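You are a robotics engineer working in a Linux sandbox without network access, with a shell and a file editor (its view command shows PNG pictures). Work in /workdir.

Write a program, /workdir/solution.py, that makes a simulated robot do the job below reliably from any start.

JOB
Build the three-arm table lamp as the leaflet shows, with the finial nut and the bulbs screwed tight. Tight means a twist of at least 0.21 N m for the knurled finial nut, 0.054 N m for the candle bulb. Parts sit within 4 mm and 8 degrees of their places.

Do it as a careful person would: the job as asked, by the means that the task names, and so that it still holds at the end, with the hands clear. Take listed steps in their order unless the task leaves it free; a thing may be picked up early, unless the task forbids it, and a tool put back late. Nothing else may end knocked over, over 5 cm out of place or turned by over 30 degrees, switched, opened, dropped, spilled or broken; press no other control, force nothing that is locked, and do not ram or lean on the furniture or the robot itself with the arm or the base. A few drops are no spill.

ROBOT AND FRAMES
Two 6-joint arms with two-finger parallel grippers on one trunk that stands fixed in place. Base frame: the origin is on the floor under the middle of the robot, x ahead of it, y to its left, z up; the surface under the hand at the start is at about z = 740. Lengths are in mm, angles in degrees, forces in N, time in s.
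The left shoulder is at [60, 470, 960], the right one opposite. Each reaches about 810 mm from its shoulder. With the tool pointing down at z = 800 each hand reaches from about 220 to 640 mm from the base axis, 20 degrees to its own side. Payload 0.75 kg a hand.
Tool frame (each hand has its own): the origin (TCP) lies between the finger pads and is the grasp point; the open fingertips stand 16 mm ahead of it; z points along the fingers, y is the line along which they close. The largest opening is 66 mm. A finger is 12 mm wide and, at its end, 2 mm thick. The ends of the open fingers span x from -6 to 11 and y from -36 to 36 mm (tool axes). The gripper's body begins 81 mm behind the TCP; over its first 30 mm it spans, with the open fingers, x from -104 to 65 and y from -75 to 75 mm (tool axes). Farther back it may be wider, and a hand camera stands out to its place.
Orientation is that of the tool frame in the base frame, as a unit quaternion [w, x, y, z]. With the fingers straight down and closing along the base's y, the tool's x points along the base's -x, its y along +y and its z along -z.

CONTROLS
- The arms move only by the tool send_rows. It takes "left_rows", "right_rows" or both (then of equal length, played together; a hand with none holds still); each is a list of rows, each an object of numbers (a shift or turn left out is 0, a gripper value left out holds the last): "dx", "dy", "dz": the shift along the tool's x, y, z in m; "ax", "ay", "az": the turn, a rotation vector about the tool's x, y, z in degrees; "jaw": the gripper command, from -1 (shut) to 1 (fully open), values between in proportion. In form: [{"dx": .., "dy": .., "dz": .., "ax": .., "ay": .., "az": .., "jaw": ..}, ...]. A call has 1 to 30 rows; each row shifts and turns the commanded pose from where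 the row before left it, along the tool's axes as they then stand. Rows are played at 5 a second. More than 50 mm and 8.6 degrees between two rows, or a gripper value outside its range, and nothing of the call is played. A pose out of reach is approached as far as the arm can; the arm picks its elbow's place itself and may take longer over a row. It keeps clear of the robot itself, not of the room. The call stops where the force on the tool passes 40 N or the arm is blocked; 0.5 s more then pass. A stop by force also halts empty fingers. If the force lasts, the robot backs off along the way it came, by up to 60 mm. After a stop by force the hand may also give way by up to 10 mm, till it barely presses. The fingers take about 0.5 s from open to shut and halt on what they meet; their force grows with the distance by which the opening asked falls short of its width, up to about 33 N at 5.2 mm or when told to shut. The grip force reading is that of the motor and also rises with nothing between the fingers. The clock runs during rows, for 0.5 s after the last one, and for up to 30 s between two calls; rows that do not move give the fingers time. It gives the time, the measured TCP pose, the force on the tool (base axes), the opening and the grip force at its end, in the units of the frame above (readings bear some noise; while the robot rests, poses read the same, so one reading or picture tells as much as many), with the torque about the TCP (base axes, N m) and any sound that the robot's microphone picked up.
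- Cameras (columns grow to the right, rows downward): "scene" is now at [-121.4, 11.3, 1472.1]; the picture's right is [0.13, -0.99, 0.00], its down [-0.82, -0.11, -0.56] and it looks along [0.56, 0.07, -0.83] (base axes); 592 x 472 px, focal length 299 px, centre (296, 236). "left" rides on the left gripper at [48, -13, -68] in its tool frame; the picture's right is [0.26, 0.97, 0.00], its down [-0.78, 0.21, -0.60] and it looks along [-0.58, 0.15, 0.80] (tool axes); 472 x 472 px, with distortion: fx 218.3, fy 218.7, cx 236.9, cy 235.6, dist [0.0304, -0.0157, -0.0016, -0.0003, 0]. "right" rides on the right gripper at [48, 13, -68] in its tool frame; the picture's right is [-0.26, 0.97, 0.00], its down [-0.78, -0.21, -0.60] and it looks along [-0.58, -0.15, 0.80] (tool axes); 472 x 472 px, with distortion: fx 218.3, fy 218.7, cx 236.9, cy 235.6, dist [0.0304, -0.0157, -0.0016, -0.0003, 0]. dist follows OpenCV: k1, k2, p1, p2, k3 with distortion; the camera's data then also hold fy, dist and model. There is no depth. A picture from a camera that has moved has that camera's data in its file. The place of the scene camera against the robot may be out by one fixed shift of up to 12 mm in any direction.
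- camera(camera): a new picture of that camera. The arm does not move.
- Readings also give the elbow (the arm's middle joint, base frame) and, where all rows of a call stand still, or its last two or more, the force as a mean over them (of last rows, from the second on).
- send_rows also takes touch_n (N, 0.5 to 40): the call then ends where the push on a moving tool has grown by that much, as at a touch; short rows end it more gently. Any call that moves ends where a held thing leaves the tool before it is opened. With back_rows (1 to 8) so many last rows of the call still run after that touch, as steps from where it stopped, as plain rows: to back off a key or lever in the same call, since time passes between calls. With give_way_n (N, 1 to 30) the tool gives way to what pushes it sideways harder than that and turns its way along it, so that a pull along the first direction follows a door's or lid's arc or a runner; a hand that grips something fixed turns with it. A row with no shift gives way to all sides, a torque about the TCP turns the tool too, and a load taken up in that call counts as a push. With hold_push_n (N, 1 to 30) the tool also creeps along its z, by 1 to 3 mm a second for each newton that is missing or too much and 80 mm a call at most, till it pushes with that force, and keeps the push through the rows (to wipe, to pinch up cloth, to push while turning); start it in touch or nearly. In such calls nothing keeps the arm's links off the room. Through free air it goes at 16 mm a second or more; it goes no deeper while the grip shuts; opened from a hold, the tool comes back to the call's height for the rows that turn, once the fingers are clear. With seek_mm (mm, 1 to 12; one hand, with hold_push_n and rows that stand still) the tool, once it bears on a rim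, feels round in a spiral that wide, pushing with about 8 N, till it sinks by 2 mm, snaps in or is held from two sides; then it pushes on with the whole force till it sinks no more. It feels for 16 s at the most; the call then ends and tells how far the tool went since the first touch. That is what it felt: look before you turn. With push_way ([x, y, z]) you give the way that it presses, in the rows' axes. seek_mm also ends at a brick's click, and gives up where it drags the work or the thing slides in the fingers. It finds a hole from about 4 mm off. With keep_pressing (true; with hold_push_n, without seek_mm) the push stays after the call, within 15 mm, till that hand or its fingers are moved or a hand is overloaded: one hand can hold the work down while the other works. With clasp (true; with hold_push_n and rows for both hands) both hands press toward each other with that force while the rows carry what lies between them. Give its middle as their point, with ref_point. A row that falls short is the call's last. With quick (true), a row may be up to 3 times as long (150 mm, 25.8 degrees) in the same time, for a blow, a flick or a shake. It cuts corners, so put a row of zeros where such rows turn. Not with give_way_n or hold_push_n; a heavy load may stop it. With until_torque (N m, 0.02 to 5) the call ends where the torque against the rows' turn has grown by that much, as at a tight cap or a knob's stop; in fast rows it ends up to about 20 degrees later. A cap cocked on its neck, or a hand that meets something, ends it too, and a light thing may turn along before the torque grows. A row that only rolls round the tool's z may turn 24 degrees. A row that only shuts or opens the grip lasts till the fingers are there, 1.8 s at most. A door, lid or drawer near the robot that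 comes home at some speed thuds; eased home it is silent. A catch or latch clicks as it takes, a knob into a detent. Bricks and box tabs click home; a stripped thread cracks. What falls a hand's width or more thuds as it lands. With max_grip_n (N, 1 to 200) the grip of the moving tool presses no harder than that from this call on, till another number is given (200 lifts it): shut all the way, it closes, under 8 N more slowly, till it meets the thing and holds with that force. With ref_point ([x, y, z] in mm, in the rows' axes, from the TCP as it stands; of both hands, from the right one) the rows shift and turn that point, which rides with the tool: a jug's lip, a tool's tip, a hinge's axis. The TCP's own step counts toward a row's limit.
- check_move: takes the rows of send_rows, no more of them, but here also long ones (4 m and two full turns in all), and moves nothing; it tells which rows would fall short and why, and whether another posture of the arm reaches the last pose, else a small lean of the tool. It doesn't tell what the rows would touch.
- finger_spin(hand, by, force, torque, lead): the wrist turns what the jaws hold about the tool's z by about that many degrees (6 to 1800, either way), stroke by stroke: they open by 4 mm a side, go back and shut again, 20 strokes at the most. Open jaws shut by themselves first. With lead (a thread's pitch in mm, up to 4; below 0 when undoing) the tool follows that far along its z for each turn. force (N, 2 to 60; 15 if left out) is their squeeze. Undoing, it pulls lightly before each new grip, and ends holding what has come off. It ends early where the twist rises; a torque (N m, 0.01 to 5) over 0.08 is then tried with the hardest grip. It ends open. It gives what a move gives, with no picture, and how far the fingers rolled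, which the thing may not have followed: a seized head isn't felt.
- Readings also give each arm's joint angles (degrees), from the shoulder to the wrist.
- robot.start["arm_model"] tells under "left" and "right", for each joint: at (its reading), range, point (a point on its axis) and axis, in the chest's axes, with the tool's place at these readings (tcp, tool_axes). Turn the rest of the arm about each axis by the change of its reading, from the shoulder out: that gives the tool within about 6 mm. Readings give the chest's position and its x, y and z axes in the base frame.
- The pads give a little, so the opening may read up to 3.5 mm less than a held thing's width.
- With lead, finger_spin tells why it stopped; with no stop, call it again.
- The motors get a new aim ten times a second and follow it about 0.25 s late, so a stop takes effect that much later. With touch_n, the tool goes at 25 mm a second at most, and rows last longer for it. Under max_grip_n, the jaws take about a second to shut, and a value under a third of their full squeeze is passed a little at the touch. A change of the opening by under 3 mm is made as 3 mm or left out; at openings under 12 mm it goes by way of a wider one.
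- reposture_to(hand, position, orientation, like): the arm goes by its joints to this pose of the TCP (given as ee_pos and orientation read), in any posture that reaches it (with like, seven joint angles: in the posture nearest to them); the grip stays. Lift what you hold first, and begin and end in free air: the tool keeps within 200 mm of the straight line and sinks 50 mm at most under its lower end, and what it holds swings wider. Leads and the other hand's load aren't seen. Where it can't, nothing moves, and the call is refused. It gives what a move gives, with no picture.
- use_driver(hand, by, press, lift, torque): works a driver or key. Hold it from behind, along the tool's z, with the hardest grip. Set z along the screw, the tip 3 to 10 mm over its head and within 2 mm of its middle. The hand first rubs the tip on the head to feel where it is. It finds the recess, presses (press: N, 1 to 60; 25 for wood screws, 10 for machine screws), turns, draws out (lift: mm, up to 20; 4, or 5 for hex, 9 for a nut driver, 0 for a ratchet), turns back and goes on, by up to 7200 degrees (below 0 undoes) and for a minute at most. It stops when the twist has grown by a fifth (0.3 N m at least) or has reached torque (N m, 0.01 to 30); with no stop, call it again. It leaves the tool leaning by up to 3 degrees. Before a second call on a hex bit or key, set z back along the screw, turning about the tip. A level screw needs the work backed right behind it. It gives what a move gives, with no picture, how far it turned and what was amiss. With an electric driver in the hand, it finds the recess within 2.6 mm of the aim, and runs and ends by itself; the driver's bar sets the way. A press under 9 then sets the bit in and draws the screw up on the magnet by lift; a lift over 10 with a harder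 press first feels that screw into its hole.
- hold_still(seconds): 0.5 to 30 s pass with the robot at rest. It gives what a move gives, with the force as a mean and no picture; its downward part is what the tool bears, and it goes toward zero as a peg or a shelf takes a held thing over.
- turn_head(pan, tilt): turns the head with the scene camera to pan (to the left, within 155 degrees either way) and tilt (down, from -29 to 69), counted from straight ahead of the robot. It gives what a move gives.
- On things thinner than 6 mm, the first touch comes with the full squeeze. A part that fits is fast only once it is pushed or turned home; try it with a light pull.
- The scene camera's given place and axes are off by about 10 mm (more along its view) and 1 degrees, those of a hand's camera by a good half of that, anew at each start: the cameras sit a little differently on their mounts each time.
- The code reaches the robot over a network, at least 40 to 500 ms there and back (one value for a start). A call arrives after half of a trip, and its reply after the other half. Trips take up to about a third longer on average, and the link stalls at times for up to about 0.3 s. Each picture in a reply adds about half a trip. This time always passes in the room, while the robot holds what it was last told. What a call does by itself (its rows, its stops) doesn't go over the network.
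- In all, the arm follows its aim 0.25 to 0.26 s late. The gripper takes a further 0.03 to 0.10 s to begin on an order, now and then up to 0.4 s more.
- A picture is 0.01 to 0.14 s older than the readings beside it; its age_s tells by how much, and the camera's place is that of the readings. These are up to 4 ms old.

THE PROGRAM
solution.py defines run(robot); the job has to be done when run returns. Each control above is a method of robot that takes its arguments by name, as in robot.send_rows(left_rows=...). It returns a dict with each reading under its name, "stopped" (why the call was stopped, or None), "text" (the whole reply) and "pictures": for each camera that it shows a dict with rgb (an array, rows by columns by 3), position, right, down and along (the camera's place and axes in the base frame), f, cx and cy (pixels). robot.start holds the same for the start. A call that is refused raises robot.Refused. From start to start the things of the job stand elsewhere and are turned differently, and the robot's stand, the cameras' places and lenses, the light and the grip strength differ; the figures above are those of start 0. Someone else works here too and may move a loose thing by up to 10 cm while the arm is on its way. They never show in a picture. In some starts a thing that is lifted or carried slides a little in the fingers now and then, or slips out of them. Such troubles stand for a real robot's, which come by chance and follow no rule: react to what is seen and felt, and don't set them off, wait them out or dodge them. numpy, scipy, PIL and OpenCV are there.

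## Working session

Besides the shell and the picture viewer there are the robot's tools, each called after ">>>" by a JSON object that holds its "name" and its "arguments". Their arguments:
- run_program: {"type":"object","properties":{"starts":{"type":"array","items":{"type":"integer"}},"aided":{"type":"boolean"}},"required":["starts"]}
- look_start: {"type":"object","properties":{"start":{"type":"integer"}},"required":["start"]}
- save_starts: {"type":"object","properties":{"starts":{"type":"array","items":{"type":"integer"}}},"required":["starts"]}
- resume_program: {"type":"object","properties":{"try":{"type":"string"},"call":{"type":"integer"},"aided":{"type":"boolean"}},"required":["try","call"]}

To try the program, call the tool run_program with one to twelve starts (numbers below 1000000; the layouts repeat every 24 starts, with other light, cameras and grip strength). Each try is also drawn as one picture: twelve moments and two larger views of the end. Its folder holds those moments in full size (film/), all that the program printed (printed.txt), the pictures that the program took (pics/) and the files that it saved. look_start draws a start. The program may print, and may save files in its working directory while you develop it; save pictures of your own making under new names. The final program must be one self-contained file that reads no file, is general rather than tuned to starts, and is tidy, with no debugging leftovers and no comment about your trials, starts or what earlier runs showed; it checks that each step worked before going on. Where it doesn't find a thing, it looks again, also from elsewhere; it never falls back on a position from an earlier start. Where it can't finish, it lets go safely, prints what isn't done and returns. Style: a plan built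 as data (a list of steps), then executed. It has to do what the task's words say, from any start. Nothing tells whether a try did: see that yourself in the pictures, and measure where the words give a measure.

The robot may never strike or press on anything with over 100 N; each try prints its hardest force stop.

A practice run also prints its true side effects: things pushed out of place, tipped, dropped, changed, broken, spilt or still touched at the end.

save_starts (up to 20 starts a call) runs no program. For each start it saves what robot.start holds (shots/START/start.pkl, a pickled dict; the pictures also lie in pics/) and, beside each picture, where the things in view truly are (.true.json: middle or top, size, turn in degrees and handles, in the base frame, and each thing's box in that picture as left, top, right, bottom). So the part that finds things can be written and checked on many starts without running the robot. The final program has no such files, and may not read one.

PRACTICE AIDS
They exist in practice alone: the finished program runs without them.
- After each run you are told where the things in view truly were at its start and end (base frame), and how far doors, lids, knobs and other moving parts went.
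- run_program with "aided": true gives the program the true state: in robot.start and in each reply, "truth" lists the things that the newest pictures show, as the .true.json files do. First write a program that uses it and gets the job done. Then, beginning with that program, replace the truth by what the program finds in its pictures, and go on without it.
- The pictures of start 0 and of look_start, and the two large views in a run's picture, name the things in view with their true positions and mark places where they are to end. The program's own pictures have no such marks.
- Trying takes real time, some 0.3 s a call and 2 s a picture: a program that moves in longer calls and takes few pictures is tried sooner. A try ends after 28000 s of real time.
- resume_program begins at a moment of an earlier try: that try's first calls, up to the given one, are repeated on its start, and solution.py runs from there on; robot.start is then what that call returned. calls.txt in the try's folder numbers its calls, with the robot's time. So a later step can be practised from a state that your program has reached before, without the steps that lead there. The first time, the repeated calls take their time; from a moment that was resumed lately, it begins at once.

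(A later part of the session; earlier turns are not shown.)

```bash
cd /workdir/dev; cat src/30_view.py src/35_calibrate.py src/40_fit.py
```

```text
# ------------------------------------------------------------------ pictures

class View:
    """A picture from a hand's camera, with the arm's readings at that moment."""

    def __init__(self, arm, picture, joints, opening):
        self.arm, self.joints, self.opening = arm, joints, opening
        self.rgb = np.ascontiguousarray(picture["rgb"], np.uint8)
        self.focal = np.array([picture["f"], picture.get("fy", picture["f"])], float)
        self.centre = np.array([picture["cx"], picture["cy"]], float) - 0.5
        self.distortion = np.array(picture.get("dist", np.zeros(5)), float)
        self.size = np.array(self.rgb.shape[1::-1])
        self.floats = self.kinds = None
        self.place()

    @property
    def colour(self):
        if self.floats is None:
            self.floats = self.rgb * self.arm.balance
        return self.floats

    @property
    def stuff(self):
        if self.kinds is None:
            self.kinds = stuff_map(cv2.GaussianBlur(self.colour, (0, 0), 0.6))
        return self.kinds

    def place(self):
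        self.tool = self.arm.tool(self.joints)
        self.camera = self.arm.camera(self.joints, self.arm.errors)
        self.eye, self.fingers = self.camera[:3, 3], None

    def pixels(self, points):
        """Where points of the room lie in the picture; far outside if they are behind the camera."""
        local = (points - self.eye) @ self.camera[:3, :3]
        x, y = np.moveaxis(local[..., :2] / np.maximum(local[..., 2:], 1e-3), -1, 0)
        k1, k2, p1, p2, _ = self.distortion
        r2 = np.minimum(x * x + y * y, 2.5)
        scale = 1 + k1 * r2 + k2 * r2 * r2
        bent = np.stack([x * scale + 2 * p1 * x * y + p2 * (r2 + 2 * x * x),
                         y * scale + 2 * p2 * x * y + p1 * (r2 + 2 * y * y)], -1)
        return np.where((local[..., 2:] > 5) & (r2[..., None] < 2.5), bent * self.focal + self.centre, -1e3)

    def slopes(self, pixels):
        """The lines of sight through pixels, as x and y per unit of depth in the camera's frame."""
        matrix = np.array([[self.focal[0], 0, self.centre[0]], [0, self.focal[1], self.centre[1]], [0, 0, 1]])
        return cv2.undistortPoints(np.asarray(pixels, float).reshape(-1, 1, 2), matrix, self.distortion)[:, 0]

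    def rays(self, pixels):
        slopes = self.slopes(pixels)
        return unit(np.c_[slopes, np.ones(len(slopes))] @ self.camera[:3, :3].T)

    def hand_distance(self):
        """For every fourth pixel, how far away the hand's own fingers are; infinite where they don't show."""
        if self.fingers is None:
            grid = np.stack(np.meshgrid(*[np.arange(0, size + 3, 4) for size in self.size]), -1)
            rays = self.rays(grid) @ self.tool[:3, :3]
            eye, nearest = carried(inverse(self.tool), self.eye), np.full(len(rays), np.inf)
            for side, (normals, offsets) in itertools.product((1, -1), FINGER_WALLS):
                mirror = np.array([1, side, 1])
                room = offsets + 0.9 - normals @ (eye * mirror - [0, self.opening / 2, 0])
                speed = (rays * mirror) @ normals.T + 1e-12
                first, last = np.where(speed < 0, room / speed, 0).max(1), np.where(speed > 0, room / speed, 1e3).min(1)
                nearest = np.where(first < last, np.minimum(nearest, first), nearest)
            self.fingers = cv2.erode(nearest.reshape(grid.shape[:2]).astype(np.float32), np.ones((2, 2)), anchor=(0, 0))
        return self.fingers

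    def shows(self, pixels, distance=np.inf):
        """Whether something at these pixels, so far away, is in the picture and not behind a finger."""
        inside = ((pixels > 2) & (pixels < self.size - 3)).all(-1)
        cell = np.where(inside[..., None], pixels // 4, 0).astype(int)
        return inside & (self.hand_distance()[cell[..., 1], cell[..., 0]] >= distance)

    def sample(self, image, pixels):
        flat = pixels.reshape(len(pixels), -1, 2).astype(np.float32)
        return cv2.remap(image, flat, None, cv2.INTER_LINEAR).reshape(pixels.shape[:-1] + image.shape[2:])


# ------------------------------------------------------------------ calibration

def find_tracks(views):
    """Spots that show in several pictures: rows of (picture, spot, slope x, slope y)."""
    sift, spots = cv2.SIFT_create(700, contrastThreshold=0.01), []
    for view in views:
        own = [other.rgb.max(2) for other in views if other.arm is view.arm]
        fingers = cv2.dilate((np.median(own, 0) < 55).astype(np.uint8), np.ones((11, 11), np.uint8))
        keys, marks = sift.detectAndCompute(cv2.cvtColor(view.rgb, cv2.COLOR_RGB2GRAY), 1 - fingers)
        spots.append((view.slopes(np.array([key.pt for key in keys]) - 0.25), unit(np.sqrt(marks)).astype(np.float32)))
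    parent = {}

    def root(item):
        while parent.setdefault(item, item) != item:
            item = parent[item]
        return item

    for i, j in itertools.combinations(range(len(views)), 2):
        likeness = spots[i][1] @ spots[j][1].T
        best, second = np.argsort(-likeness, 1)[:, :2].T
        own = np.arange(len(best))
        clear = (1 - likeness[own, best] < 0.6 * (1 - likeness[own, second])) & (likeness.argmax(0)[best] == own)
        own, best = own[clear], best[clear]
        if len(own) < 12:
            continue
        _, agree = cv2.findEssentialMat(spots[i][0][own], spots[j][0][best], np.eye(3), cv2.RANSAC, 0.99,
                                        0.8 / views[i].focal[0], 40)
        if agree is not None and agree.sum() >= max(11, len(own) / 3):
            for a, b in np.c_[own, best][agree[:, 0] > 0]:
                parent[root((i, a))] = root((j, b))
    groups = {}
    for item in list(parent):
        groups.setdefault(root(item), []).append(item)
    tracks = [group for group in groups.values() if 3 <= len(group) == len({i for i, _ in group})]
    return np.array([(i, number, *spots[i][0][k]) for number, track in enumerate(tracks) for i, k in track])


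def summed(index, values, count):
    total = np.zeros((count,) + values.shape[1:])
    np.add.at(total, index, values)
    return total


def calibrate(arms, views, tracks=None, WOBBLE=np.array([0.1] * 3 + [0.02] * 3)):
    """Finds the arms' errors from a set of overlapping pictures.  Returns the spots' places in the room."""
    tracks = find_tracks(views) if tracks is None else tracks
    shot, spot, seen = tracks[:, 0].astype(int), tracks[:, 1].astype(int), tracks[:, 2:]
    count, size, spots = len(views), len(Arm.SPREAD), spot.max() + 1
    spread = np.r_[np.tile(Arm.SPREAD, len(arms)), np.tile(WOBBLE, count)]
    unknown = np.zeros(len(spread))
    points = None
    for round_ in range(22):
        cameras, chain = np.zeros((count, 4, 4)), np.zeros((count, 6, len(unknown)))
        for i, view in enumerate(views):
            own, wobble = arms.index(view.arm) * size, len(arms) * size + 6 * i
            tried = unknown[own:own + size] + 0.01 * np.vstack([np.zeros(size), np.eye(size)])
            poses = view.arm.camera(view.joints, tried)
            chain[i, :, own:own + size] = to_step(inverse(poses[0]) @ poses[1:]).T / 0.01
            chain[i, :, wobble:wobble + 6] = np.eye(6)
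            cameras[i] = poses[0] @ from_step(unknown[wobble:wobble + 6])
        turns, eyes = cameras[shot, :3, :3], cameras[shot, :3, 3]
        if points is None or round_ in (4, 8):
            rays = unit(np.einsum("nij,nj->ni", turns, np.c_[seen, np.ones(len(seen))]))
            across = np.eye(3) - rays[:, :, None] * rays[:, None]
            normal = summed(spot, across, spots) + 1e-6 * np.eye(3)
            points = np.linalg.solve(normal, summed(spot, across @ eyes[..., None], spots))[..., 0]
            usable = (np.linalg.eigvalsh(normal)[:, 0] > 0.01)[spot]
        local = np.einsum("nji,nj->ni", turns, points[spot] - eyes)
        depth = np.maximum(local[:, 2:], 30)
        miss = (local[:, :2] / depth - seen) * views[0].focal[0]
        tolerance = max(0.35, 10 * 0.7 ** round_)
        weight = usable * (local[:, 2] > 30) / (1 + (length(miss) / tolerance) ** 2) / tolerance ** 2
        by_local = np.concatenate([np.tile(np.eye(2), (len(miss), 1, 1)), -(local[:, :2] / depth)[..., None]], 2)
        by_local *= (views[0].focal[0] / depth)[..., None]
        by_pose = np.concatenate([-by_local, np.radians(np.cross(by_local, local[:, None]))], 2)
        by_point = by_local @ turns.transpose(0, 2, 1)
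        pose_t, point_t = (part.transpose(0, 2, 1) * weight[:, None, None] for part in (by_pose, by_point))
        loose = np.linalg.inv(summed(spot, point_t @ by_point, spots) + 1e-6 * np.eye(3))
        pull = summed(spot, point_t @ miss[..., None], spots)
        link = np.zeros((spots, count, 6, 3))
        link[spot, shot] = pose_t @ by_point
        link = link.reshape(spots, -1, 3)
        eased = link @ loose
        stiffness = -np.tensordot(eased, link, ([0, 2], [0, 2]))
        for i, block in enumerate(summed(shot, pose_t @ by_pose, count)):
            stiffness[6 * i:6 * i + 6, 6 * i:6 * i + 6] += block
        slope = summed(shot, pose_t @ miss[..., None], count).ravel() - (eased @ pull).sum(0)[:, 0]
        chain = chain.reshape(6 * count, -1)
        information = chain.T @ stiffness @ chain + np.diag(spread ** -2.0)
        change = -np.linalg.solve(information, chain.T @ slope + unknown / spread ** 2)
        unknown += change
        points -= (loose @ (pull + ((chain @ change) @ link)[..., None]))[..., 0]
    for k, arm in enumerate(arms):
        arm.errors = unknown[k * size:(k + 1) * size]
    for view in views:
        view.place()
    good = usable & (length(miss) < 1)
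    calibrate.debug = dict(wobble=unknown[len(arms) * size:].reshape(-1, 6), good=np.bincount(shot[good], minlength=count), med=np.median(length(miss)[usable]), sd=np.sqrt(np.diag(np.linalg.inv(information)))[:2*size], cameras=cameras)
    return points[np.bincount(spot[good], minlength=spots) >= 3]


def balance_colours(arm, views):
    """Takes out the camera's colour cast, by the green of the mat."""
    pixels = np.vstack([view.rgb[::4, ::4] for view in views if view.arm is arm])
    hue, saturation, value = np.moveaxis(cv2.cvtColor(pixels, cv2.COLOR_RGB2HSV), -1, 0)
    green = np.median(pixels[(hue > 40) & (hue < 80) & (saturation > 35) & (value > 60)], 0)
    arm.balance = (np.array([0.83, 1, 0.82]) * 120 / green).astype(np.float32)


# ------------------------------------------------------------------ measuring a part in pictures

def ramp(value, zero, one):
    return np.clip((value - zero) / (one - zero), 0, 1)


def stuff_map(rgb):
    """For each pixel, how well its colour fits each kind of stuff."""
    hue, saturation, value = np.moveaxis(cv2.cvtColor(rgb / np.float32(255), cv2.COLOR_RGB2HSV), -1, 0)
    red = (hue + 180) % 360 - 180
    mat = ramp(hue, 75, 95) * ramp(hue, 185, 170) * ramp(saturation, 0.07, 0.13)
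    yellow = ramp(hue, 28, 36) * ramp(hue, 80, 66)
    fits = np.zeros((9,) + hue.shape, np.float32)
    fits[FELT] = mat
    fits[BRASS] = yellow * np.maximum(ramp(saturation + (hue - 42) * 0.022, 0.56, 0.7), ramp(value, 0.85, 0.95))
    fits[BLUE] = ramp(hue, 186, 194) * ramp(hue, 240, 225) * ramp(saturation, 0.15, 0.3)
    fits[PINK] = ramp(red, -50, -35) * ramp(red, 20, 10) * ramp(saturation, 0.08, 0.16) * ramp(value, 0.1, 0.18)
    fits[WHITE] = ramp(saturation, 0.42, 0.3) * (1 - mat) * (1 - fits[PINK]) * (1 - fits[BLUE]) * ramp(value, 0.15, 0.28)
    fits[BLACK] = ramp(value, 0.33, 0.2) * ramp(saturation * value, 0.07, 0.04)
    fits[STEEL] = ramp(saturation, 0.45, 0.3) * (1 - 0.7 * mat)
    fits[WOOD] = ramp(hue, 20, 26) * ramp(hue, 48, 42) * ramp(saturation, 0.25, 0.35) * ramp(saturation, 0.85, 0.72)
    return np.moveaxis(fits * 255, 0, -1).astype(np.uint8)


@dataclass
class Sighting:
    """The lines of a shape that should show in one view."""
    view: View
    points: np.ndarray      # in the shape's frame
    pixels: np.ndarray
    normals: np.ndarray     # across the lines, in the picture
    stuff: np.ndarray       # before and beyond each line


def sight(shape, pose, view, others=(), count=60):
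    eye = carried(inverse(pose), view.eye)
    spacing = max(2.5 * length(eye - shape.middle) / view.focal[0], min(4.0, 8 * shape.reach / count))
    points, across, stuff = shape.edges(eye, spacing)
    placed, across = carried(pose, points), across @ pose[:3, :3].T
    pixels, distance = view.pixels(placed), length(placed - view.eye)
    along = unit(view.pixels(placed + 0.5 * np.cross(across, unit(placed - view.eye))) - pixels)
    normals = along[:, ::-1] * [1, -1]
    normals *= np.sign(np.sum(normals * (view.pixels(placed + 0.5 * across) - pixels), 1))[:, None]
    shown = view.shows(pixels, distance)
    for other in others:
        if shown.any() and other.may_hide(view.eye, carried(pose, shape.middle), shape.reach):
            back = inverse(other.pose)
            shown[shown] = other.shape.meets(carried(back, view.eye), carried(back, placed[shown]))[1] > distance[shown] - 1
    return Sighting(view, points[shown], pixels[shown], normals[shown], stuff[shown])


def find_edges(seen, reach):
    """Searches across each line: the offsets of the edges met, in pixels, and how well each fits the line."""
    offsets = np.arange(-reach - 2.0, reach + 2.1, 0.5)
    lines = seen.pixels[:, None] + offsets[:, None] * seen.normals[:, None]
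    along = seen.normals[:, None, ::-1] * [1, -1]
    strips = [seen.view.sample(seen.view.colour, lines + side * along) for side in (-1, 0, 1)]
    middle = sum(strips) / 3
    rise = length(middle[:, 5:-3] - middle[:, 3:-5])
    sideways = length(strips[2] - strips[0])[:, 4:-4] / 2
    before, at, after = rise[:, :-2], rise[:, 1:-1], rise[:, 2:]
    peak = (at > before) & (at >= after)
    places = offsets[5:-5] + 0.25 * np.where(peak, (after - before) / np.maximum(2 * at - before - after, 1e-6), 0)
    worth = peak * ramp(at, 2, 9) * ramp(sideways[:, 1:-1] / (at + 1e-6), 0.9, 0.45) * (0.75 + 0.25 * ramp(at, 9, 40))
    fits = seen.view.sample(seen.view.stuff, lines) / 255
    row = np.arange(len(lines))
    for side, (own, far) in enumerate([(slice(2, -8), slice(8, -2)), (slice(8, -2), slice(2, -8))]):
        stuff, outline = seen.stuff[:, side], (seen.stuff[:, 1 - side] == NOTHING)[:, None]
        match = fits[row, :, stuff]
        worth *= np.where(stuff[:, None] == NOTHING, 1, np.where(
            outline, (0.3 + 0.7 * match[:, own]) * (1 - 0.5 * match[:, far]), 0.7 + 0.3 * match[:, own]))
    return places, worth


@dataclass
class Fit:
    pose: np.ndarray
    support: float      # the share of the shape's lines that were met by fitting edges
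    doubt: np.ndarray   # what is left of the spread


def fit(shape, pose, views, spread, axes=None, others=(), reaches=(5, 2.5, 1.2), carriers=None):
    """Moves a shape till its lines lie on edges in the pictures.

    The pose may be off by `spread` along and about `axes`.  With `carriers`, one pose for each view,
    the pose counts from those, as for a thing that is held.
    """
    axes = shift(carried(pose, shape.middle)) if axes is None else axes
    carriers = [np.eye(4)] * len(views) if carriers is None else carriers
    rest, spread, step = inverse(axes) @ pose, np.maximum(spread, 1e-3), np.zeros(6)
    support, information = 0.0, np.diag(spread ** -2.0)
    for reach in reaches:
        nudged = axes @ from_step(step + 0.05 * np.vstack([np.zeros(6), np.eye(6)])) @ rest
        found = []
        for view, carrier in zip(views, carriers):
            seen = sight(shape, carrier @ nudged[0], view, others)
            if len(seen.points) > 3:
                moved = view.pixels(carried(carrier @ nudged[1:], seen.points)) - seen.pixels
                found.append((np.sum(moved * seen.normals, -1).T / 0.05, *find_edges(seen, reach + 1.5)))
        if not found:
            return Fit(pose, 0.0, spread)
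        slopes, places, worth = map(np.vstack, zip(*found))
        change = np.zeros(6)
        for width in np.geomspace(reach, max(0.45, reach / 3.5), 6):
            miss = places - (slopes @ change)[:, None]
            pull = worth * np.exp(-0.5 * (miss / width) ** 2)
            pull /= pull.sum(1, keepdims=True) + 0.25
            weight = pull.sum(1) / (2 * width) ** 2
            information = slopes.T @ (slopes * weight[:, None]) + np.diag(spread ** -2.0)
            change += np.linalg.solve(information, slopes.T @ (pull * miss).sum(1) / (2 * width) ** 2
                                      - (step + change) / spread ** 2)
        step += change
        support = np.mean((worth * np.exp(-0.5 * ((places - (slopes @ change)[:, None]) / 0.8) ** 2)).max(1))
    return Fit(axes @ from_step(step) @ rest, support, np.sqrt(np.diag(np.linalg.inv(information))))
```

```bash
cd /workdir/dev; cat src/45_room.py src/50_hand.py harness.py
```

```text
# ------------------------------------------------------------------ keeping clear of things

def corners_of(low, high):
    return np.array(list(itertools.product(*zip(low, high))), float)


# The hand behind its fingers, as boxes in the tool frame: rail, body, camera and the housing opposite it.
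HAND_BOXES = np.array([[(-30, -75, -112), (30, 75, -80)], [(-36, -33, -200), (36, 33, -80)],
                       [(30, -28, -92), (65, 28, -63)], [(-115, -26, -150), (-36, 26, -80)]], float)
HAND_CORNERS = np.vstack([corners_of(*box) for box in HAND_BOXES])
FINGER_CORNERS = np.vstack([corners_of((x0, y0, z), (x1, y1, z)) for z, x0, x1, y0, y1 in FINGER])
FINGER_PLANES = np.unique(ConvexHull(FINGER_CORNERS).equations.round(4), axis=0).astype(np.float32)
BODY_ALLOWANCE, LINK_RADIUS = 2.0, 45.0


def hand_gap(local, opening):
    """How far points of the tool frame are from the hand, at least."""
    local = local.astype(np.float32)
    mirrored = np.stack([local[..., X], np.abs(local[..., Y]) - opening / 2, local[..., Z]])
    gap = (np.tensordot(FINGER_PLANES[:, :3], mirrored, 1).T + FINGER_PLANES[:, 3]).T.max(0)
    for low, high in HAND_BOXES.astype(np.float32):
        beyond = [np.maximum(low[k] - local[..., k], local[..., k] - high[k]) for k in range(3)]
        gap = np.minimum(gap, np.maximum.reduce(beyond) - BODY_ALLOWANCE)
    return gap


def hand_corners(opening):
    finger = FINGER_CORNERS + [0, opening / 2, 0]
    return np.vstack([finger, finger * [1, -1, 1], HAND_CORNERS + [0, 0, BODY_ALLOWANCE]])


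class Obstacles:
    """Points that a hand has to keep away from, sorted into cells."""

    CELL, FAR = 14.0, 30.0

    def __init__(self, points, floor):
        self.floor, self.tree = floor, cKDTree(points)
        cells = np.floor(points / self.CELL).astype(int)
        keys = (cells - cells.min(0)) @ [1, 1000, 1000000]
        order = np.argsort(keys, kind="stable")
        _, first, counts = np.unique(keys[order], return_index=True, return_counts=True)
        self.centres = (cells[order[first]] + 0.5) * self.CELL
        self.members = points[order[first[:, None] + (np.arange(28) / 28 * counts[:, None]).astype(int)]]

    def gap(self, arm, joints, opening, load=None, enough=FAR):
        """The smallest gap at each of these postures, up to what is enough.  The load is points in the tool frame."""
        _, elbow, wrist, tool = (arm.stand(arm.errors) @ link for link in arm.links(joints + arm.errors[:6]))
        corners = carried(tool, hand_corners(opening))
        gaps = np.minimum((corners[..., Z] - self.floor(corners)).min(1), enough)
        reach = enough + self.CELL * 0.87
        near = np.flatnonzero(((self.centres > corners.min((0, 1)) - reach) & (self.centres < corners.max((0, 1)) + reach)).all(1))
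        back = inverse(tool)
        posture, cell = np.nonzero(hand_gap(carried(back, self.centres[near]), opening) < reach)
        if len(cell):
            np.minimum.at(gaps, posture, hand_gap(carried(back[posture], self.members[near[cell]]), opening).min(1))
        forearm = np.linspace(elbow[:, :3, 3], wrist[:, :3, 3], 8, axis=1)
        gaps = np.minimum(gaps, self.tree.query(forearm, distance_upper_bound=enough + LINK_RADIUS)[0].min(1) - LINK_RADIUS)
        if load is not None:
            points = carried(tool, load)
            gaps = np.minimum(gaps, (points[..., Z] - self.floor(points)).min(1))
            gaps = np.minimum(gaps, self.tree.query(points, distance_upper_bound=enough)[0].min(1) - 2)
        return gaps


def effort(joints, others):
    """About how far, in mm, the hand sweeps between two postures."""
    return length((joints - others) * [8, 8, 6, 2.5, 3.5, 1.5])


def plan_route(arm, start, goal, gap_at, margin=16.0):
    """The corners of a way between two postures on which `gap_at` stays above the margin."""
    ends = np.array([start, goal])
    poses = arm.tool(ends)
    inward = unit((arm.shoulder - poses[:, :3, 3]) * [1, 1, 0])
    stops = [arm.joints_for(shift(inward * back + UP * lift) @ poses)
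             for lift, back in itertools.product((0, 35, 80, 140, 200), (0, 50, 120, 200)) if lift or back]
    for turn, stretch in itertools.product(np.linspace(*np.sort(ends[:, 0]) + [-12, 12], 5), (-25, -5, 15)):
        stops.append([[turn, stretch, 85 - stretch, *ends[:, 3:].mean(0)], [turn, stretch, 85 - stretch, 0, 80, 0]])
    stops = np.vstack(stops)
    stops = stops[~np.isnan(stops).any(1)]
    at_ends = gap_at(ends)
    nodes, known = ends, {}

    def free(i, j):
        if (i, j) not in known:
            span = effort(nodes[i], nodes[j])
            along = np.linspace(0, span, int(span / 18) + 3)[1:-1]
            needed = np.full(len(along), margin)
            for end, index, distance in ((0, i, along), (1, j, span - along)):
                if index == end:
                    needed = np.minimum(needed, at_ends[end] - 1.5 + 0.08 * distance)
            way = nodes[i] + np.outer(along / max(span, 1e-6), nodes[j] - nodes[i])
            known[i, j] = i == j or all((gap_at(way[k::3]) >= needed[k::3]).all() for k in range(min(3, len(way))))
        return known[i, j]

    if free(0, 1):
        return nodes[1:]
    nodes = np.vstack([ends, stops[gap_at(stops) >= margin + 3]])
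    costs = effort(nodes[2:, None], nodes[2:]) + effort(start, nodes[2:])[:, None] + effort(goal, nodes[2:])
    for i, j in np.column_stack(np.unravel_index(np.argsort(costs, None), costs.shape)) + 2:
        if len(known) > 150:
            break
        if known.get((j, 1), True) and free(0, i) and free(j, 1) and free(i, j):
            return nodes[[i, j, 1]]
    raise Trouble("no free way")


# ------------------------------------------------------------------ moving a hand

FULL_OPENING = 66.0


def between(start, end, shares):
    """Poses on the straight way from one pose to another."""
    step = to_step(inverse(start) @ end)
    return start @ from_step(np.multiply.outer(shares, step))


class Hand:
    """Drives one arm.  Its joints stick, so each is aimed a little beyond where it should go."""

    def __init__(self, robot, side):
        self.robot, self.side, self.arm = robot, side, Arm(side)
        self.drag = np.array([0.1, 0.45, 0.3, 0.08, 0.12, 0.15])  # how far each joint trails its aim
        self.way = np.zeros(6)                                   # the way each joint last went
        self.gear_play = np.zeros(6)                             # between the motors and the links
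        self.read(robot.start)
        self.aim = self.motors.copy()

    def read(self, reply):
        w, *vector = reply[self.side + "_orientation"]
        T = shift(reply[self.side + "_ee_pos"])
        T[:3, :3] = Rotation.from_quat([*vector, w]).as_matrix()
        self.motors = self.arm.backward(T)
        self.opening = reply[self.side + "_gripper_width"]
        self.force = np.array(reply[self.side + "_wrist_force"])
        self.torque = np.array(reply[self.side + "_torque"])
        return reply

    @property
    def joints(self):
        return self.motors + self.gear_play

    @property
    def pose(self):
        return self.arm.tool(self.joints)

    def look(self):
        picture = self.robot.camera(camera=self.side)["pictures"][self.side]
        camera = shift(picture["position"])
        camera[:3, :3] = Rotation.from_matrix(np.array([picture[key] for key in ("right", "down", "along")]).T).as_matrix()
        self.gear_play = self.arm.backward(camera @ inverse(self.arm.given_mount)) - self.motors
        return View(self.arm, picture, self.joints, self.opening)

    def send(self, aims, jaw=None, **options):
        """Plays one row for each set of joint aims."""
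        poses = self.arm.forward(np.vstack([self.aim, aims]))
        steps = to_step(inverse(poses[:-1]) @ poses[1:]) * ([0.001] * 3 + [1] * 3)
        rows = [dict(zip(("dx", "dy", "dz", "ax", "ay", "az"), map(float, step))) for step in steps]
        if jaw is not None:
            rows[0]["jaw"] = float(jaw)
        for first in range(0, len(rows), 30):
            reply = self.read(self.robot.send_rows(**{self.side + "_rows": rows[first:first + 30]}, **options))
            self.aim = aims[first:first + 30][-1].copy()
            if reply["stopped"]:
                break
        return reply

    def follow(self, path, speed=1.0, jaw=None, rest=1):
        """Goes along a list of joint angles, gently at both ends."""
        path = np.vstack([self.joints, path])
        poses = self.arm.forward(path)
        steps = to_step(inverse(poses[:-1]) @ poses[1:])
        cost = np.maximum(length(steps[:, :3]) / 34, length(steps[:, 3:]) / 7) / speed + 1e-6
        reach = np.r_[0, np.cumsum(cost)]
        count = int(reach[-1]) + 4
        pace = np.minimum(1, np.minimum(np.arange(1, count + 1) / 2, np.arange(count, 0, -1) ** 2 / 12))
        marks = np.cumsum(pace) / pace.sum() * reach[-1]
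        rows = np.stack([np.interp(marks, reach, column) for column in path.T], 1)
        here, way = path[0], self.way.copy()
        centre, aims = self.aim - here - way * self.drag, []
        for row, after in zip([path[0], *rows], [*rows, rows[-1]]):
            ahead = after if aims else rows[min(2, count - 1)]
            way = np.where(np.abs(ahead - here) > 0.015, np.sign(ahead - here), way)
            here = np.where((row - here) * way > 0, row, here)
            aims.append(here + centre + way * self.drag)
        before, self.way = self.way, way
        reply = self.send(np.array(aims + aims[-1:] * rest), jaw)
        self.miss, self.flipped = self.joints - path[-1], before * way < 0
        return reply

    def line(self, T):
        """Joint angles along the straight way to a pose."""
        step = to_step(inverse(self.pose) @ T)
        count = int(max(length(step[:3]) / 5, length(step[3:]) / 2)) + 1
        return self.arm.joints_for(between(self.pose, T, np.arange(1, count + 1) / count))

    def glide(self, T, speed=0.5, **options):
        path = self.line(T)
        if np.isnan(path).any():
            raise Trouble("out of reach")
        return self.follow(path, speed, **options)

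    def swing(self, joints, speed=1.0, **options):
        return self.follow(np.linspace(self.joints, joints, 30)[1:], speed, **options)

    def set_jaw(self, opening, **options):
        return self.send(np.tile(self.aim, (3, 1)), np.clip(opening / FULL_OPENING * 2 - 1, -1, 1), **options)
exec(open('/workdir/dev/lib.py').read())
import json, traceback
class Spy:
    def __init__(s,robot): s.r=robot; s.start=robot.start; s.Refused=robot.Refused; s.log=[dict(name='start',kw={},r=robot.start)]; s.n=0; s.last=robot.start
    def __getattr__(s,name):
        f=getattr(s.r,name)
        def call(**kw):
            r=f(**kw); s.n+=1
            if 'left_ee_pos' in r: s.last=r
            s.log.append(dict(name=name,kw=kw,r=r,last={k:v for k,v in s.last.items() if k not in('pictures','truth','text')})); return r
        return call
OUT=None
def say(*a):
    print(*a,file=OUT,flush=True)
def tool_at(p,yaw=0,tilt=0,towards=0):
    """tool pointing down, x along bearing yaw; leaning so that the fingers point along bearing `towards`"""
    return shift(p)@spin(Z,towards)@spin(Y,-tilt)@spin(Z,yaw-towards)@spin(X,180)
def cal0(hands):
    for h,(e,l,b) in zip(hands,pickle.load(open('/workdir/dev/cal0.pkl','rb'))): h.arm.errors,h.arm.level,h.arm.balance=e,l,b
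def run(robot):
    global OUT
    OUT=open('out.txt','w'); spy=Spy(robot)
    try: experiment(spy)
    except Exception: say(traceback.format_exc()); print(traceback.format_exc()[-600:])
    pickle.dump(spy.log,open('log.pkl','wb'))
def rep(robot,tag,h,T=None,pic=False):
    v=h.look() if pic else None; P=h.pose
    say(robot.n,tag,robot.last['clock'],'at',P[:3,3],'err',(np.r_[P[:3,3]-T[:3,3],to_step(P@inverse(T))[3:]] if T is not None else ''),'F',h.force,'M',h.torque,'w',h.opening,robot.last[h.side+'_gripper_force'],robot.last['stopped'],{k:v for k,v in robot.last.items() if not k.startswith(('left_','right_','chest','head','clock','text','pictures','truth','stopped','left joints','right joints'))})
    return v
def settle(h,T,n=3,tol=1.0):
    for i in range(n):
        h.glide(T)
        if length(h.pose[:3,3]-T[:3,3])<tol: break
def keep(name,robot,*things): pickle.dump(things,open(f'/workdir/dev/state_{name}.pkl','wb')); say('KEPT',name,robot.n)
def keep_hands(name,robot,hands,*more): keep(name,robot,[{k:v for k,v in h.__dict__.items() if k!='robot'} for h in hands],*more)
def load_hands(name,robot):
    hands=[Hand(robot,s) for s in('left','right')]; D,*more=pickle.load(open(f'/workdir/dev/state_{name}.pkl','rb'))
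    for h,d in zip(hands,D): h.__dict__.update(d)
    return (hands,*more)
@dataclass(eq=False)
class Thing:
    kind: str
    pose: np.ndarray
    @property
    def shape(s): return SHAPES[s.kind]
    def may_hide(s,eye,p,r):
        c=carried(s.pose,s.shape.middle); d=p-eye; t=np.clip((c-eye)@d/(d@d),0,1.2); return length(eye+t*d-c)<r+s.shape.reach
def lying(p,b,r): return shift(p)@spin(Z,b)@spin(Y,90)@shift(0,0,-r)
def boxpts(lo,hi,s=4): return Block(1,lo,hi).skin(s)
def world0():
    T=json.load(open(_g.glob('/workdir/shots/0/pics/*scene*.true.json')[0]))['things']; W={}
    for t in T:
        k=NAMES[t['name']]; P=shift(*t['centre'][:2],t['foot_top_z'][0])@spin(Z,t['yaw'])
        if k=='arm': P=shift(t['centre'][0],-216,794)@spin(Z,-90)
        n=k if k not in('arm','pan','sleeve','shade') else k+str(sum(x.startswith(k) for x in W)); W[n]=Thing(k,P)
    W['nut']=Thing('nut',shift(593.3,100.1,749)); W['bulb0']=Thing('bulb',lying([487.5,-345.5,766],194.5,35)); W['bulb1']=Thing('bulb',lying([588,-345,766],142,35))
    C=[boxpts((x-11,-226,749),(x+11,-203,794)) for x in(383,478,573)]+[boxpts((x-16,-402,749),(x+16,-370,765)) for x in(393,488,583)]
    y,h=np.meshgrid(np.arange(-262,162,6.),np.arange(0,310,6.)); C.append(np.stack([645+h*.25,y,749+h],-1).reshape(-1,3))
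    return W,np.vstack(C)
class Dev:
    def __init__(s,robot,name=None):
        s.robot=robot
        if name: s.hands,s.W,s.C,s.held=load_hands(name,robot); s.W={k:Thing(*v) for k,v in s.W.items()}
        else: s.hands=[Hand(robot,x) for x in('left','right')]; cal0(s.hands); s.W,s.C=world0(); s.held={}
        s.L,s.R=s.hands
    def keep(s,name): keep_hands(name,s.robot,s.hands,{k:(t.kind,t.pose) for k,t in s.W.items()},s.C,s.held)
    def load(s,h):
        if h.side in s.held: n,G=s.held[h.side]; return carried(G,s.W[n].shape.skin[::5])
    def obstacles(s,h,without=()):
        o=s.hands[h is s.L]; hn=[v[0] for v in s.held.values()]
        P=[s.C]+[carried(t.pose,t.shape.skin) for n,t in s.W.items() if n not in without and n not in hn]
        P+=[carried(o.pose,boxpts(*b,9)) for b in HAND_BOXES]+[carried(o.pose,boxpts((-12,-45,-80),(15,45,16),9))]
        if s.load(o) is not None and s.held[o.side][0] not in without: P.append(carried(o.pose,s.load(o)))
        return Obstacles(np.vstack(P),lambda p:np.full(p.shape[:-1],749.))
    def travel(s,h,q,jaw=None,without=()):
        O=s.obstacles(h,without); op=66 if jaw else h.opening
        way=plan_route(h.arm,h.joints,q,lambda J:O.gap(h.arm,J,op,s.load(h)))
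        pts=np.vstack([np.linspace(a,b,15)[1:] for a,b in zip([h.joints,*way],way)]); return h.follow(pts,jaw=jaw)
    def choose(s,h,poses,opening,without=(),cost=0,need=3,load=None):
        """poses: N x K x 4 x 4"""
        J=h.arm.joints_for(poses); ok=~np.isnan(J).any((1,2)); O=s.obstacles(h,without)
        c=cost+np.maximum(0,35-J[...,2]).max(1)+np.maximum(0,25-J[...,4]).max(1)+.01*effort(J[:,0],h.joints)+np.maximum(0,np.abs(J[...,5])-140).max(1)*.3; best=None
        for i in np.flatnonzero(ok)[np.argsort(c[ok])][:400]:
            if best and c[i]>best[0]: break
            g=O.gap(h.arm,J[i],opening,load,12).min()
            if g>need and (best is None or c[i]+3*max(0,8-g)<best[0]): best=(c[i]+3*max(0,8-g),i,g)
        if best is None: raise Trouble('no pose')
        say('chose',best,J[best[1],-1]); return best[1]
    def view(s,h,p,dist,az,el,without=()):
        d=np.array([np.cos(np.radians(el))*np.cos(np.radians(az)),np.cos(np.radians(el))*np.sin(np.radians(az)),np.sin(np.radians(el))])
        C=plane(p+dist*d,unit(np.cross(UP,d)),np.cross(-d,unit(np.cross(UP,d))))
        r,u=[a.ravel() for a in np.meshgrid(np.arange(0,360,10),[12,22,32])]
        P=C@spin(Z,r)@spin(X,-u)@inverse(h.arm.mount(h.arm.errors))
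        i=s.choose(h,P[:,None],66,without,cost=np.abs(u-22)*.2,need=10,load=s.load(h)); s.travel(h,h.arm.joints_for(P[i]),without=without); return h.look()
    def grips(s,p,tilts,depth=0):
        a,t,f=[x.ravel() for x in np.meshgrid(np.arange(0,360,10),tilts,[180,0])]
        return np.array([tool_at(p,aa+ff,tt,aa) for aa,tt,ff in zip(a,t,f)])@shift(-3.0,0,-depth),t
    def pick(s,h,n,height,tilts,width,depth=4,P=None,force=200):
        t=s.W[n]
        G,tl=s.grips(carried(t.pose,[0,0,height]),tilts,depth) if P is None else (P,0)
        seq=np.stack([G@shift(0,0,-55),G@shift(0,0,-25),G],1); i=s.choose(h,seq,width,[n],cost=tl*.3,need=1.5); G0=inverse(t.pose)@G[i]
        s.travel(h,h.arm.joints_for(seq[i,0]),jaw=1); V=[h.look()]; h.glide(seq[i,1],jaw=width/33-1); V.append(h.look())
        f=fit(t.shape,t.pose,V,np.array([3,3,.3,0,0,2. if t.kind in('arm','bulb') else 0])); say(n,'fit',f.pose[:3,3]-t.pose[:3,3],f.support); t.pose=f.pose
        T=t.pose@G0; settle(h,T); rep(s.robot,'at',h,T,1); h.set_jaw(0,max_grip_n=force); rep(s.robot,'shut',h,T,1)
        s.held[h.side]=(n,inverse(h.pose)@t.pose); h.glide(shift(0,0,45)@h.pose,.3); s.inhand(h)
    def inhand(s,h,V=None,sp=(1.5,1,1.5,1,2,1)):
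        n,G=s.held[h.side]; V=V or [(h.look(),h.pose)]
        f=fit(s.W[n].shape,G,[v for v,_ in V],np.array(sp,float),axes=np.eye(4),carriers=[c for _,c in V]); say(n,'in hand',to_step(f.pose@inverse(G)),f.support,'at',f.pose[:3,3]); s.held[h.side]=(n,f.pose)
        s.pics=[crop(v,s.W[n].shape,c@f.pose) for v,c in V]
def present(D,h,n_views,p=(330,0,1010),tilt=80):
    """holds the part up between the arms and looks at it with the other hand"""
    o=D.hands[h is D.L]; n,G=D.held[h.side]; sg=1 if h is D.R else -1
    P=np.array([tool_at(p,a+f,t,a) for a in sg*np.arange(20,130,10) for t in (tilt-10,tilt,tilt+10) for f in (0,180)])
    i=D.choose(h,P[:,None],h.opening,load=D.load(h)); D.travel(h,h.arm.joints_for(P[i])); V=[(h.look(),h.pose)]
    for dist,az,el in n_views:
        try: V.append((D.view(o,carried(h.pose@G,D.W[n].shape.middle),dist,az,el),h.pose))
        except Trouble as e: say('no view',dist,az,el,e)
    return V
def place_choice(D,h,poses,yaws=np.arange(0,360,10),without=()):
    n,G=D.held[h.side]; seq=np.array([[P@spin(Z,y)@inverse(G) for P in poses] for y in yaws])
    i=D.choose(h,seq,h.opening+8,without,need=1); return seq[i]
```

```bash
cd /workdir/dev; cat lib.py last.py; cat ../runs/016_start0/calls.txt | tail -20; cat ../runs/016_start0/out.txt
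```

```text
"""dev loader: executes the source modules into this namespace"""
import glob as _g, os as _o
for _f in sorted(_g.glob('/workdir/dev/src/*.py')):
    exec(compile(open(_f).read(), _f, 'exec'), globals())
np.set_printoptions(suppress=True, linewidth=200, precision=2)
import pickle, sys, time
def q_of(r,h): return np.array(r[h+'_joint angles'],float)[[0,1,3,4,5,6]]
def ee_of(r,h):
    q=r[h+'_orientation']; T=shift(r[h+'_ee_pos']); T[:3,:3]=Rotation.from_quat([q[1],q[2],q[3],q[0]]).as_matrix(); return T
def cam_of(P):
    T=shift(P['position']); u,_,v=np.linalg.svd(np.array([P['right'],P['down'],P['along']]).T); T[:3,:3]=u@v; return T
def load_views(run,source='cam',upto=999):
    arms=[Arm('left'),Arm('right')]; V=[]; L=pickle.load(open(f'/workdir/runs/{run}/log.pkl','rb'))
    for i,e in enumerate(L[:upto]):
        if e['name']=='camera' and e['kw']['camera']!='scene':
            h=e['kw']['camera']; a=arms[h=='right']; P=e['r']['pictures'][h]
            q={'cam':a.backward(cam_of(P)@inverse(a.given_mount)),'ee':a.backward(ee_of(e['last'],h)),'q':q_of(e['last'],h)}
            v=View(a,P,q[source],e['last'][h+'_gripper_width']); v.qs=q; v.truth=e['r'].get('truth'); v.index=i; V.append(v)
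    return arms,V,L
from PIL import Image
def montage(ims,out,cols=4,scale=1.0):
    ims=[cv2.resize(np.ascontiguousarray(i),None,fx=scale,fy=scale,interpolation=cv2.INTER_AREA if scale<1 else cv2.INTER_CUBIC) for i in ims]
    h=max(i.shape[0] for i in ims); w=max(i.shape[1] for i in ims); W=np.zeros((h*-(-len(ims)//cols),w*cols,3),np.uint8)
    for j,i in enumerate(ims): W[j//cols*h:j//cols*h+i.shape[0],j%cols*w:j%cols*w+i.shape[1]]=i if i.ndim==3 else i[...,None]
    Image.fromarray(W).save('/workdir/dev/'+out)
S7=[0,3,5,6,9,10,13,14,19,20,21,23]
def calibrated(run,upto=999,cal=None):
    arms,V,L=load_views(run,upto=upto); f=f'/workdir/dev/cal_{cal or run}.pkl'
    if not _o.path.exists(f):
        P=calibrate(arms,[v for v in V if v.index<38 or run[:3]!='007']); pickle.dump(([a.errors for a in arms],P),open(f,'wb'))
    E,P=pickle.load(open(f,'rb'))
    for a,e in zip(arms,E): a.errors=e
    for v in V: v.place()
    for a in arms: balance_colours(a,V)
    return arms,V,L,P
def ortho(v,T,ur,vr,s=3,grid=10,gamma=1):
    """picture on the plane of T's x (right) and y (up)"""
    u,w=np.meshgrid(np.arange(ur[0],ur[1],1/s),np.arange(vr[1],vr[0],-1/s))
    px=v.pixels(carried(T,np.stack([u,w,0*u],-1).reshape(-1,3))).reshape(u.shape+(2,)).astype(np.float32)
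    im=cv2.remap(np.clip((v.rgb/255.)**gamma*255,0,255).astype(np.uint8),px,None,cv2.INTER_CUBIC)
    if grid:
        ov=im.copy()
        for a in range(int(np.ceil(ur[0]/grid))*grid,int(ur[1]),grid):
            x=int(round((a-ur[0])*s)); cv2.line(ov,(x,0),(x,im.shape[0]),(255,0,0) if a==0 else (0,255,255),1)
        for a in range(int(np.ceil(vr[0]/grid))*grid,int(vr[1]),grid):
            y=int(round((vr[1]-a)*s)); cv2.line(ov,(0,y),(im.shape[1],y),(255,0,0) if a==0 else (0,255,255),1)
        im=cv2.addWeighted(im,.72,ov,.28,0)
        for a in range(int(np.ceil(ur[0]/grid/2))*grid*2,int(ur[1]),grid*2): cv2.putText(im,str(a),(int((a-ur[0])*s)-8,10),0,.35,(255,0,0))
        for a in range(int(np.ceil(vr[0]/grid/2))*grid*2,int(vr[1]),grid*2): cv2.putText(im,str(a),(0,int((vr[1]-a)*s)+3),0,.35,(255,0,0))
    return im
def plane(o,u,w):
    T=shift(o); T[:3,:3]=np.array([u,w,np.cross(u,w)],float).T; return T
def draw(v,shape,pose,im=None,s=1,o=(0,0),col=(255,0,0),others=()):
    seen=sight(shape,pose,v,others,count=200)
    for p,n in zip(seen.pixels,seen.normals):
        q=(p-o+.5)*s-.5; t=n[::-1]*[1,-1]*1.5
        cv2.line(im,tuple(((q-t)*16).astype(int).tolist()),tuple(((q+t)*16).astype(int).tolist()),col,1,cv2.LINE_AA,4)
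    return im
def crop(v,shape,pose,size=300,pad=1.25,others=(),gamma=.75):
    px=v.pixels(carried(pose,shape.skin)); px=px[(px>-500).all(1)]; c=(px.min(0)+px.max(0))/2; r=max((px.max(0)-px.min(0)).max()/2*pad,12); s=size/(2*r); o=c-r
    im=cv2.warpAffine(np.clip((v.rgb/255)**gamma*255,0,255).astype(np.uint8),np.array([[s,0,(.5-o[0])*s-.5],[0,s,(.5-o[1])*s-.5]]),(size,size),flags=cv2.INTER_CUBIC)
    return draw(v,shape,pose,im,s,o,others=others)
NAMES={'lamp foot':'foot','brass stem':'stem','china bead':'bead','lamp hub':'hub','hub cover':'cover','lamp arm':'arm','drip pan':'pan','candle sleeve':'sleeve','tulip shade':'shade'}
def things_of(t): return t['things'] if isinstance(t,dict) else t
def near_views(V,p,n): return sorted([v for v in V if v.shows(v.pixels(p))],key=lambda v:length(v.eye-p))[:n]
def align_truth(arms,V,truth,reaches=(9,5,2.5,1.2)):
    A=[]
    for th in things_of(truth):
        k=NAMES[th['name']]
        if k in('arm','foot','shade') or th['tilt']>3: continue
        T=shift(*th['centre'][:2],th['foot_top_z'][0]); f=fit(SHAPES[k],T,near_views(V,T[:3,3],14)[-8:] if reaches[0]>5 else near_views(V,T[:3,3],10),np.array([10,10,5,0,0,0.]),reaches=reaches)
        if f.support>.35: A.append(np.r_[T[:3,3],f.pose[:3,3]])
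    A=np.array(A); m=A.mean(0); R,_=Rotation.align_vectors(A[:,:3]-m[:3],A[:,3:]-m[3:]); G=shift(m[:3]); G[:3,:3]=R.as_matrix(); G=G@shift(-m[3:])
    for a in arms: a.level=G@a.level
    for v in V: v.place()
    return carried(G,A[:,3:])-A[:,:3]
def start0():
    arms,V,L,P=calibrated('006_start0'); align_truth(arms,V,L[0]['r'].get('truth') or V[0].truth) if 0 else None
    import json; truth=json.load(open(_g.glob('/workdir/shots/0/pics/*scene*.true.json')[0]))
    align_truth(arms,V,truth); W=[]
    for run,lo in (('005_start0',0),('008_start0',40)):
        for v in load_views(run)[1]:
            if v.index>lo: v.arm=arms[v.arm.side=='right']; v.place(); W.append(v)
    e=align_truth(arms,W+V,truth,(3,1.5)); print(e.std(0))
    return arms,W,V,truth
def tune(shape,cases,sigma=1.0,reach=4,fixed=()):
    """one step of outline regression; cases = [(pose, views)]"""
    out=[]
    for body in shape.bodies:
        if not isinstance(body,Lathe): out.append(body); continue
        A=[];PL=[];WO=[];O=body.outline;n=len(O)
        for pose,views in cases:
            for v in views:
                s=sight(shape,pose,v,count=150)
                if len(s.points)<4: continue
                pl,wo=find_edges(s,reach); p=s.points-body.at; rz=np.c_[np.hypot(p[:,0],p[:,1]),p[:,2]]
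                t=np.clip(np.einsum('nkd,kd->nk',rz[:,None]-O,body.runs)/np.maximum((body.runs**2).sum(1),1e-9),0,1); d=length(rz[:,None]-O-t[...,None]*body.runs); k=d.argmin(1); i=np.arange(len(k)); t=t[i,k]; on=d[i,k]<.05
                er=unit(p*[1,1,0]); g=np.stack([np.sum((v.pixels(carried(pose,s.points+.1*e))-s.pixels)*s.normals,1)/.1 for e in (er,UP)],1)
                J=np.zeros((len(k),n,2)); J[i,k]+=g*(1-t)[:,None]; J[i,(k+1)%n]+=g*t[:,None]
                A.append(J.reshape(len(k),-1)[on]);PL.append(pl[on]);WO.append(wo[on])
        A,PL,WO=map(np.vstack,(A,PL,WO)); x=np.zeros(2*n)
        D=np.eye(2*n)/sigma; same=[]
        for a in range(n):
            if O[a,0]==0: D[2*a,2*a]=1e3
            if O[a,1]==0: D[2*a+1,2*a+1]=1e3
            for b in range(a):
                for c in (0,1):
                    if O[a,c]==O[b,c] and (a-b==1 or a-b==n-1): r=np.zeros(2*n); r[2*a+c]=300; r[2*b+c]=-300; same.append(r)
        D=np.vstack([D]+same)
        for w in np.geomspace(reach*.7,.6,10):
            miss=PL-(A@x)[:,None]; pull=WO*np.exp(-.5*(miss/w)**2); pull/=pull.sum(1,keepdims=True)+.25
            x+=np.linalg.solve(A.T@(A*pull.sum(1)[:,None])/10+D.T@D,A.T@(pull*miss).sum(1)/10-D.T@D@x)
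        out.append(Lathe(body.stuff,(O+x.reshape(-1,2)).round(2)*(O!=0),body.at))
    return Shape(*out)
def outlines(shape): return [[tuple(float(round(c,1)) for c in p) for p in b.outline] for b in shape.bodies if isinstance(b,Lathe)]
def plot(series,size=300,title=''):
    """series: (x,y,colour,line)"""
    im=np.full((size,size,3),255,np.uint8); P=np.vstack([np.c_[s[0],s[1]] for s in series]); lo,hi=np.nanmin(P,0),np.nanmax(P,0); pad=(hi-lo)*.06+1e-6; lo-=pad; hi+=pad
    f=lambda x,y:(int((x-lo[0])/(hi[0]-lo[0])*size),int((hi[1]-y)/(hi[1]-lo[1])*size))
    for k in (0,1):
        st=10**np.floor(np.log10((hi-lo)[k]/3)); st*=[1,2,5][int(np.searchsorted([8,16],(hi-lo)[k]/st))]
        for t in np.arange(np.ceil(lo[k]/st)*st,hi[k],st):
            a,b=(f(t,lo[1]),f(t,hi[1])) if k==0 else (f(lo[0],t),f(hi[0],t)); cv2.line(im,a,b,(215,215,215)); cv2.putText(im,'%g'%round(t,4),(a[0]+1,a[1]-2),0,.33,(0,0,0))
    for x,y,c,l in series:
        p=[f(*q) for q in zip(x,y)]
        for q in p: cv2.circle(im,q,2,c,-1)
        if l: cv2.polylines(im,[np.array(p)],False,c)
    cv2.putText(im,title,(size//3,12),0,.45,(0,0,0)); return im
def views0(runs,calib=None):
    arms=[Arm('left'),Arm('right')]
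    for a,(e,l,b) in zip(arms,pickle.load(open('/workdir/dev/cal0.pkl','rb'))): a.errors,a.level,a.balance=e,l,b
    W=[]
    for run in runs:
        for v in load_views(run)[1]: v.arm=arms[v.arm.side=='right']; v.place(); v.run=run; W.append(v)
    return W
def side(v,p,r,zr,s=6,grid=5,gamma=.75):
    d=unit((np.array(p)-v.eye)*[1,1,0]); return ortho(v,plane(p,np.cross(d,UP),UP),(-r,r),zr,s,grid,gamma)
from lib import *
L=pickle.load(open(f'/workdir/runs/{sys.argv[1]}/log.pkl','rb')); ims=[]
n=int(sys.argv[2]); cols=int(sys.argv[3]); sc=float(sys.argv[4]); P=[(i,e) for i,e in enumerate(L) if e['name']=='camera']
if len(sys.argv)>5: P=[(i,e) for i,e in P if i in eval(sys.argv[5])]
for i,e in P[-n:]:
    im=np.clip((e['r']['pictures'][e['kw']['camera']]['rgb']/255)**.75*255,0,255).astype(np.uint8).copy(); cv2.putText(im,f"{i} {e['kw']['camera']}",(5,25),0,.8,(255,0,0),2); ims.append(im)
montage(ims,'a.png',cols,sc)
24 47.8 s send_rows
25 48.3 s camera
26 51.8 s send_rows
27 56.2 s send_rows
28 58.9 s send_rows
29 63.6 s send_rows
30 64.2 s camera
31 70.1 s send_rows
32 70.6 s camera
33 78.2 s send_rows
34 79.4 s send_rows
35 80.0 s camera
36 82.8 s send_rows
37 83.5 s camera
38 86.2 s send_rows
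39 86.8 s camera
40 88.8 s send_rows
41 89.4 s camera
42 92.7 s send_rows
43 93.3 s camera
chose (np.float64(4.391842812601344), np.int64(60), np.float64(12.0)) [ 25.65  14.72 121.17 113.82  39.19 -81.37]
chose (np.float64(3.3747430922089157), np.int64(36), np.float64(12.0)) [28.28 18.86 99.24 42.4  48.57 91.55]
foot [ 434.28 -109.04  748.88] 0.4271567962765279
chose (np.float64(11.05880842612522), np.int64(51), np.float64(6.29029655456543)) [ 43.82  38.54  89.4   -1.04  64.99 -21.47]
stem fit [ 0.   -0.64  0.09] 0.3605864880187874
13 at 86.2 at [ 367.11 -165.01  775.13] err [ 0.62  0.55 -0.32  0.04  0.08  0.43] F [-0.3 -0.7  2.4] M [-0.02  0.09 -0.02] w 60.1 0.0 None {}
15 shut 88.8 at [ 367.65 -165.28  774.86] err [ 1.17  0.28 -0.58  0.05  0.04  0.48] F [-3.4 -2.   3.8] M [ 0.19 -0.02 -0.02] w 40.0 32.2 None {}
stem in hand [-0.39 -0.86 -0.04 -0.22  1.12 -0.11] 0.29380264149683566 at [ 0.59  0.25 26.19]
Traceback (most recent call last):
  File "<string>", line 23, in run
  File "solution.py", line 10, in experiment
    D.keep('b')
    ~~~~~~^^^^^
  File "<string>", line 66, in keep
  File "<string>", line 35, in keep_hands
  File "<string>", line 34, in keep
_pickle.PicklingError: Can't pickle <class '<run_path>.Arm'>: import of module '<run_path>' failed
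```

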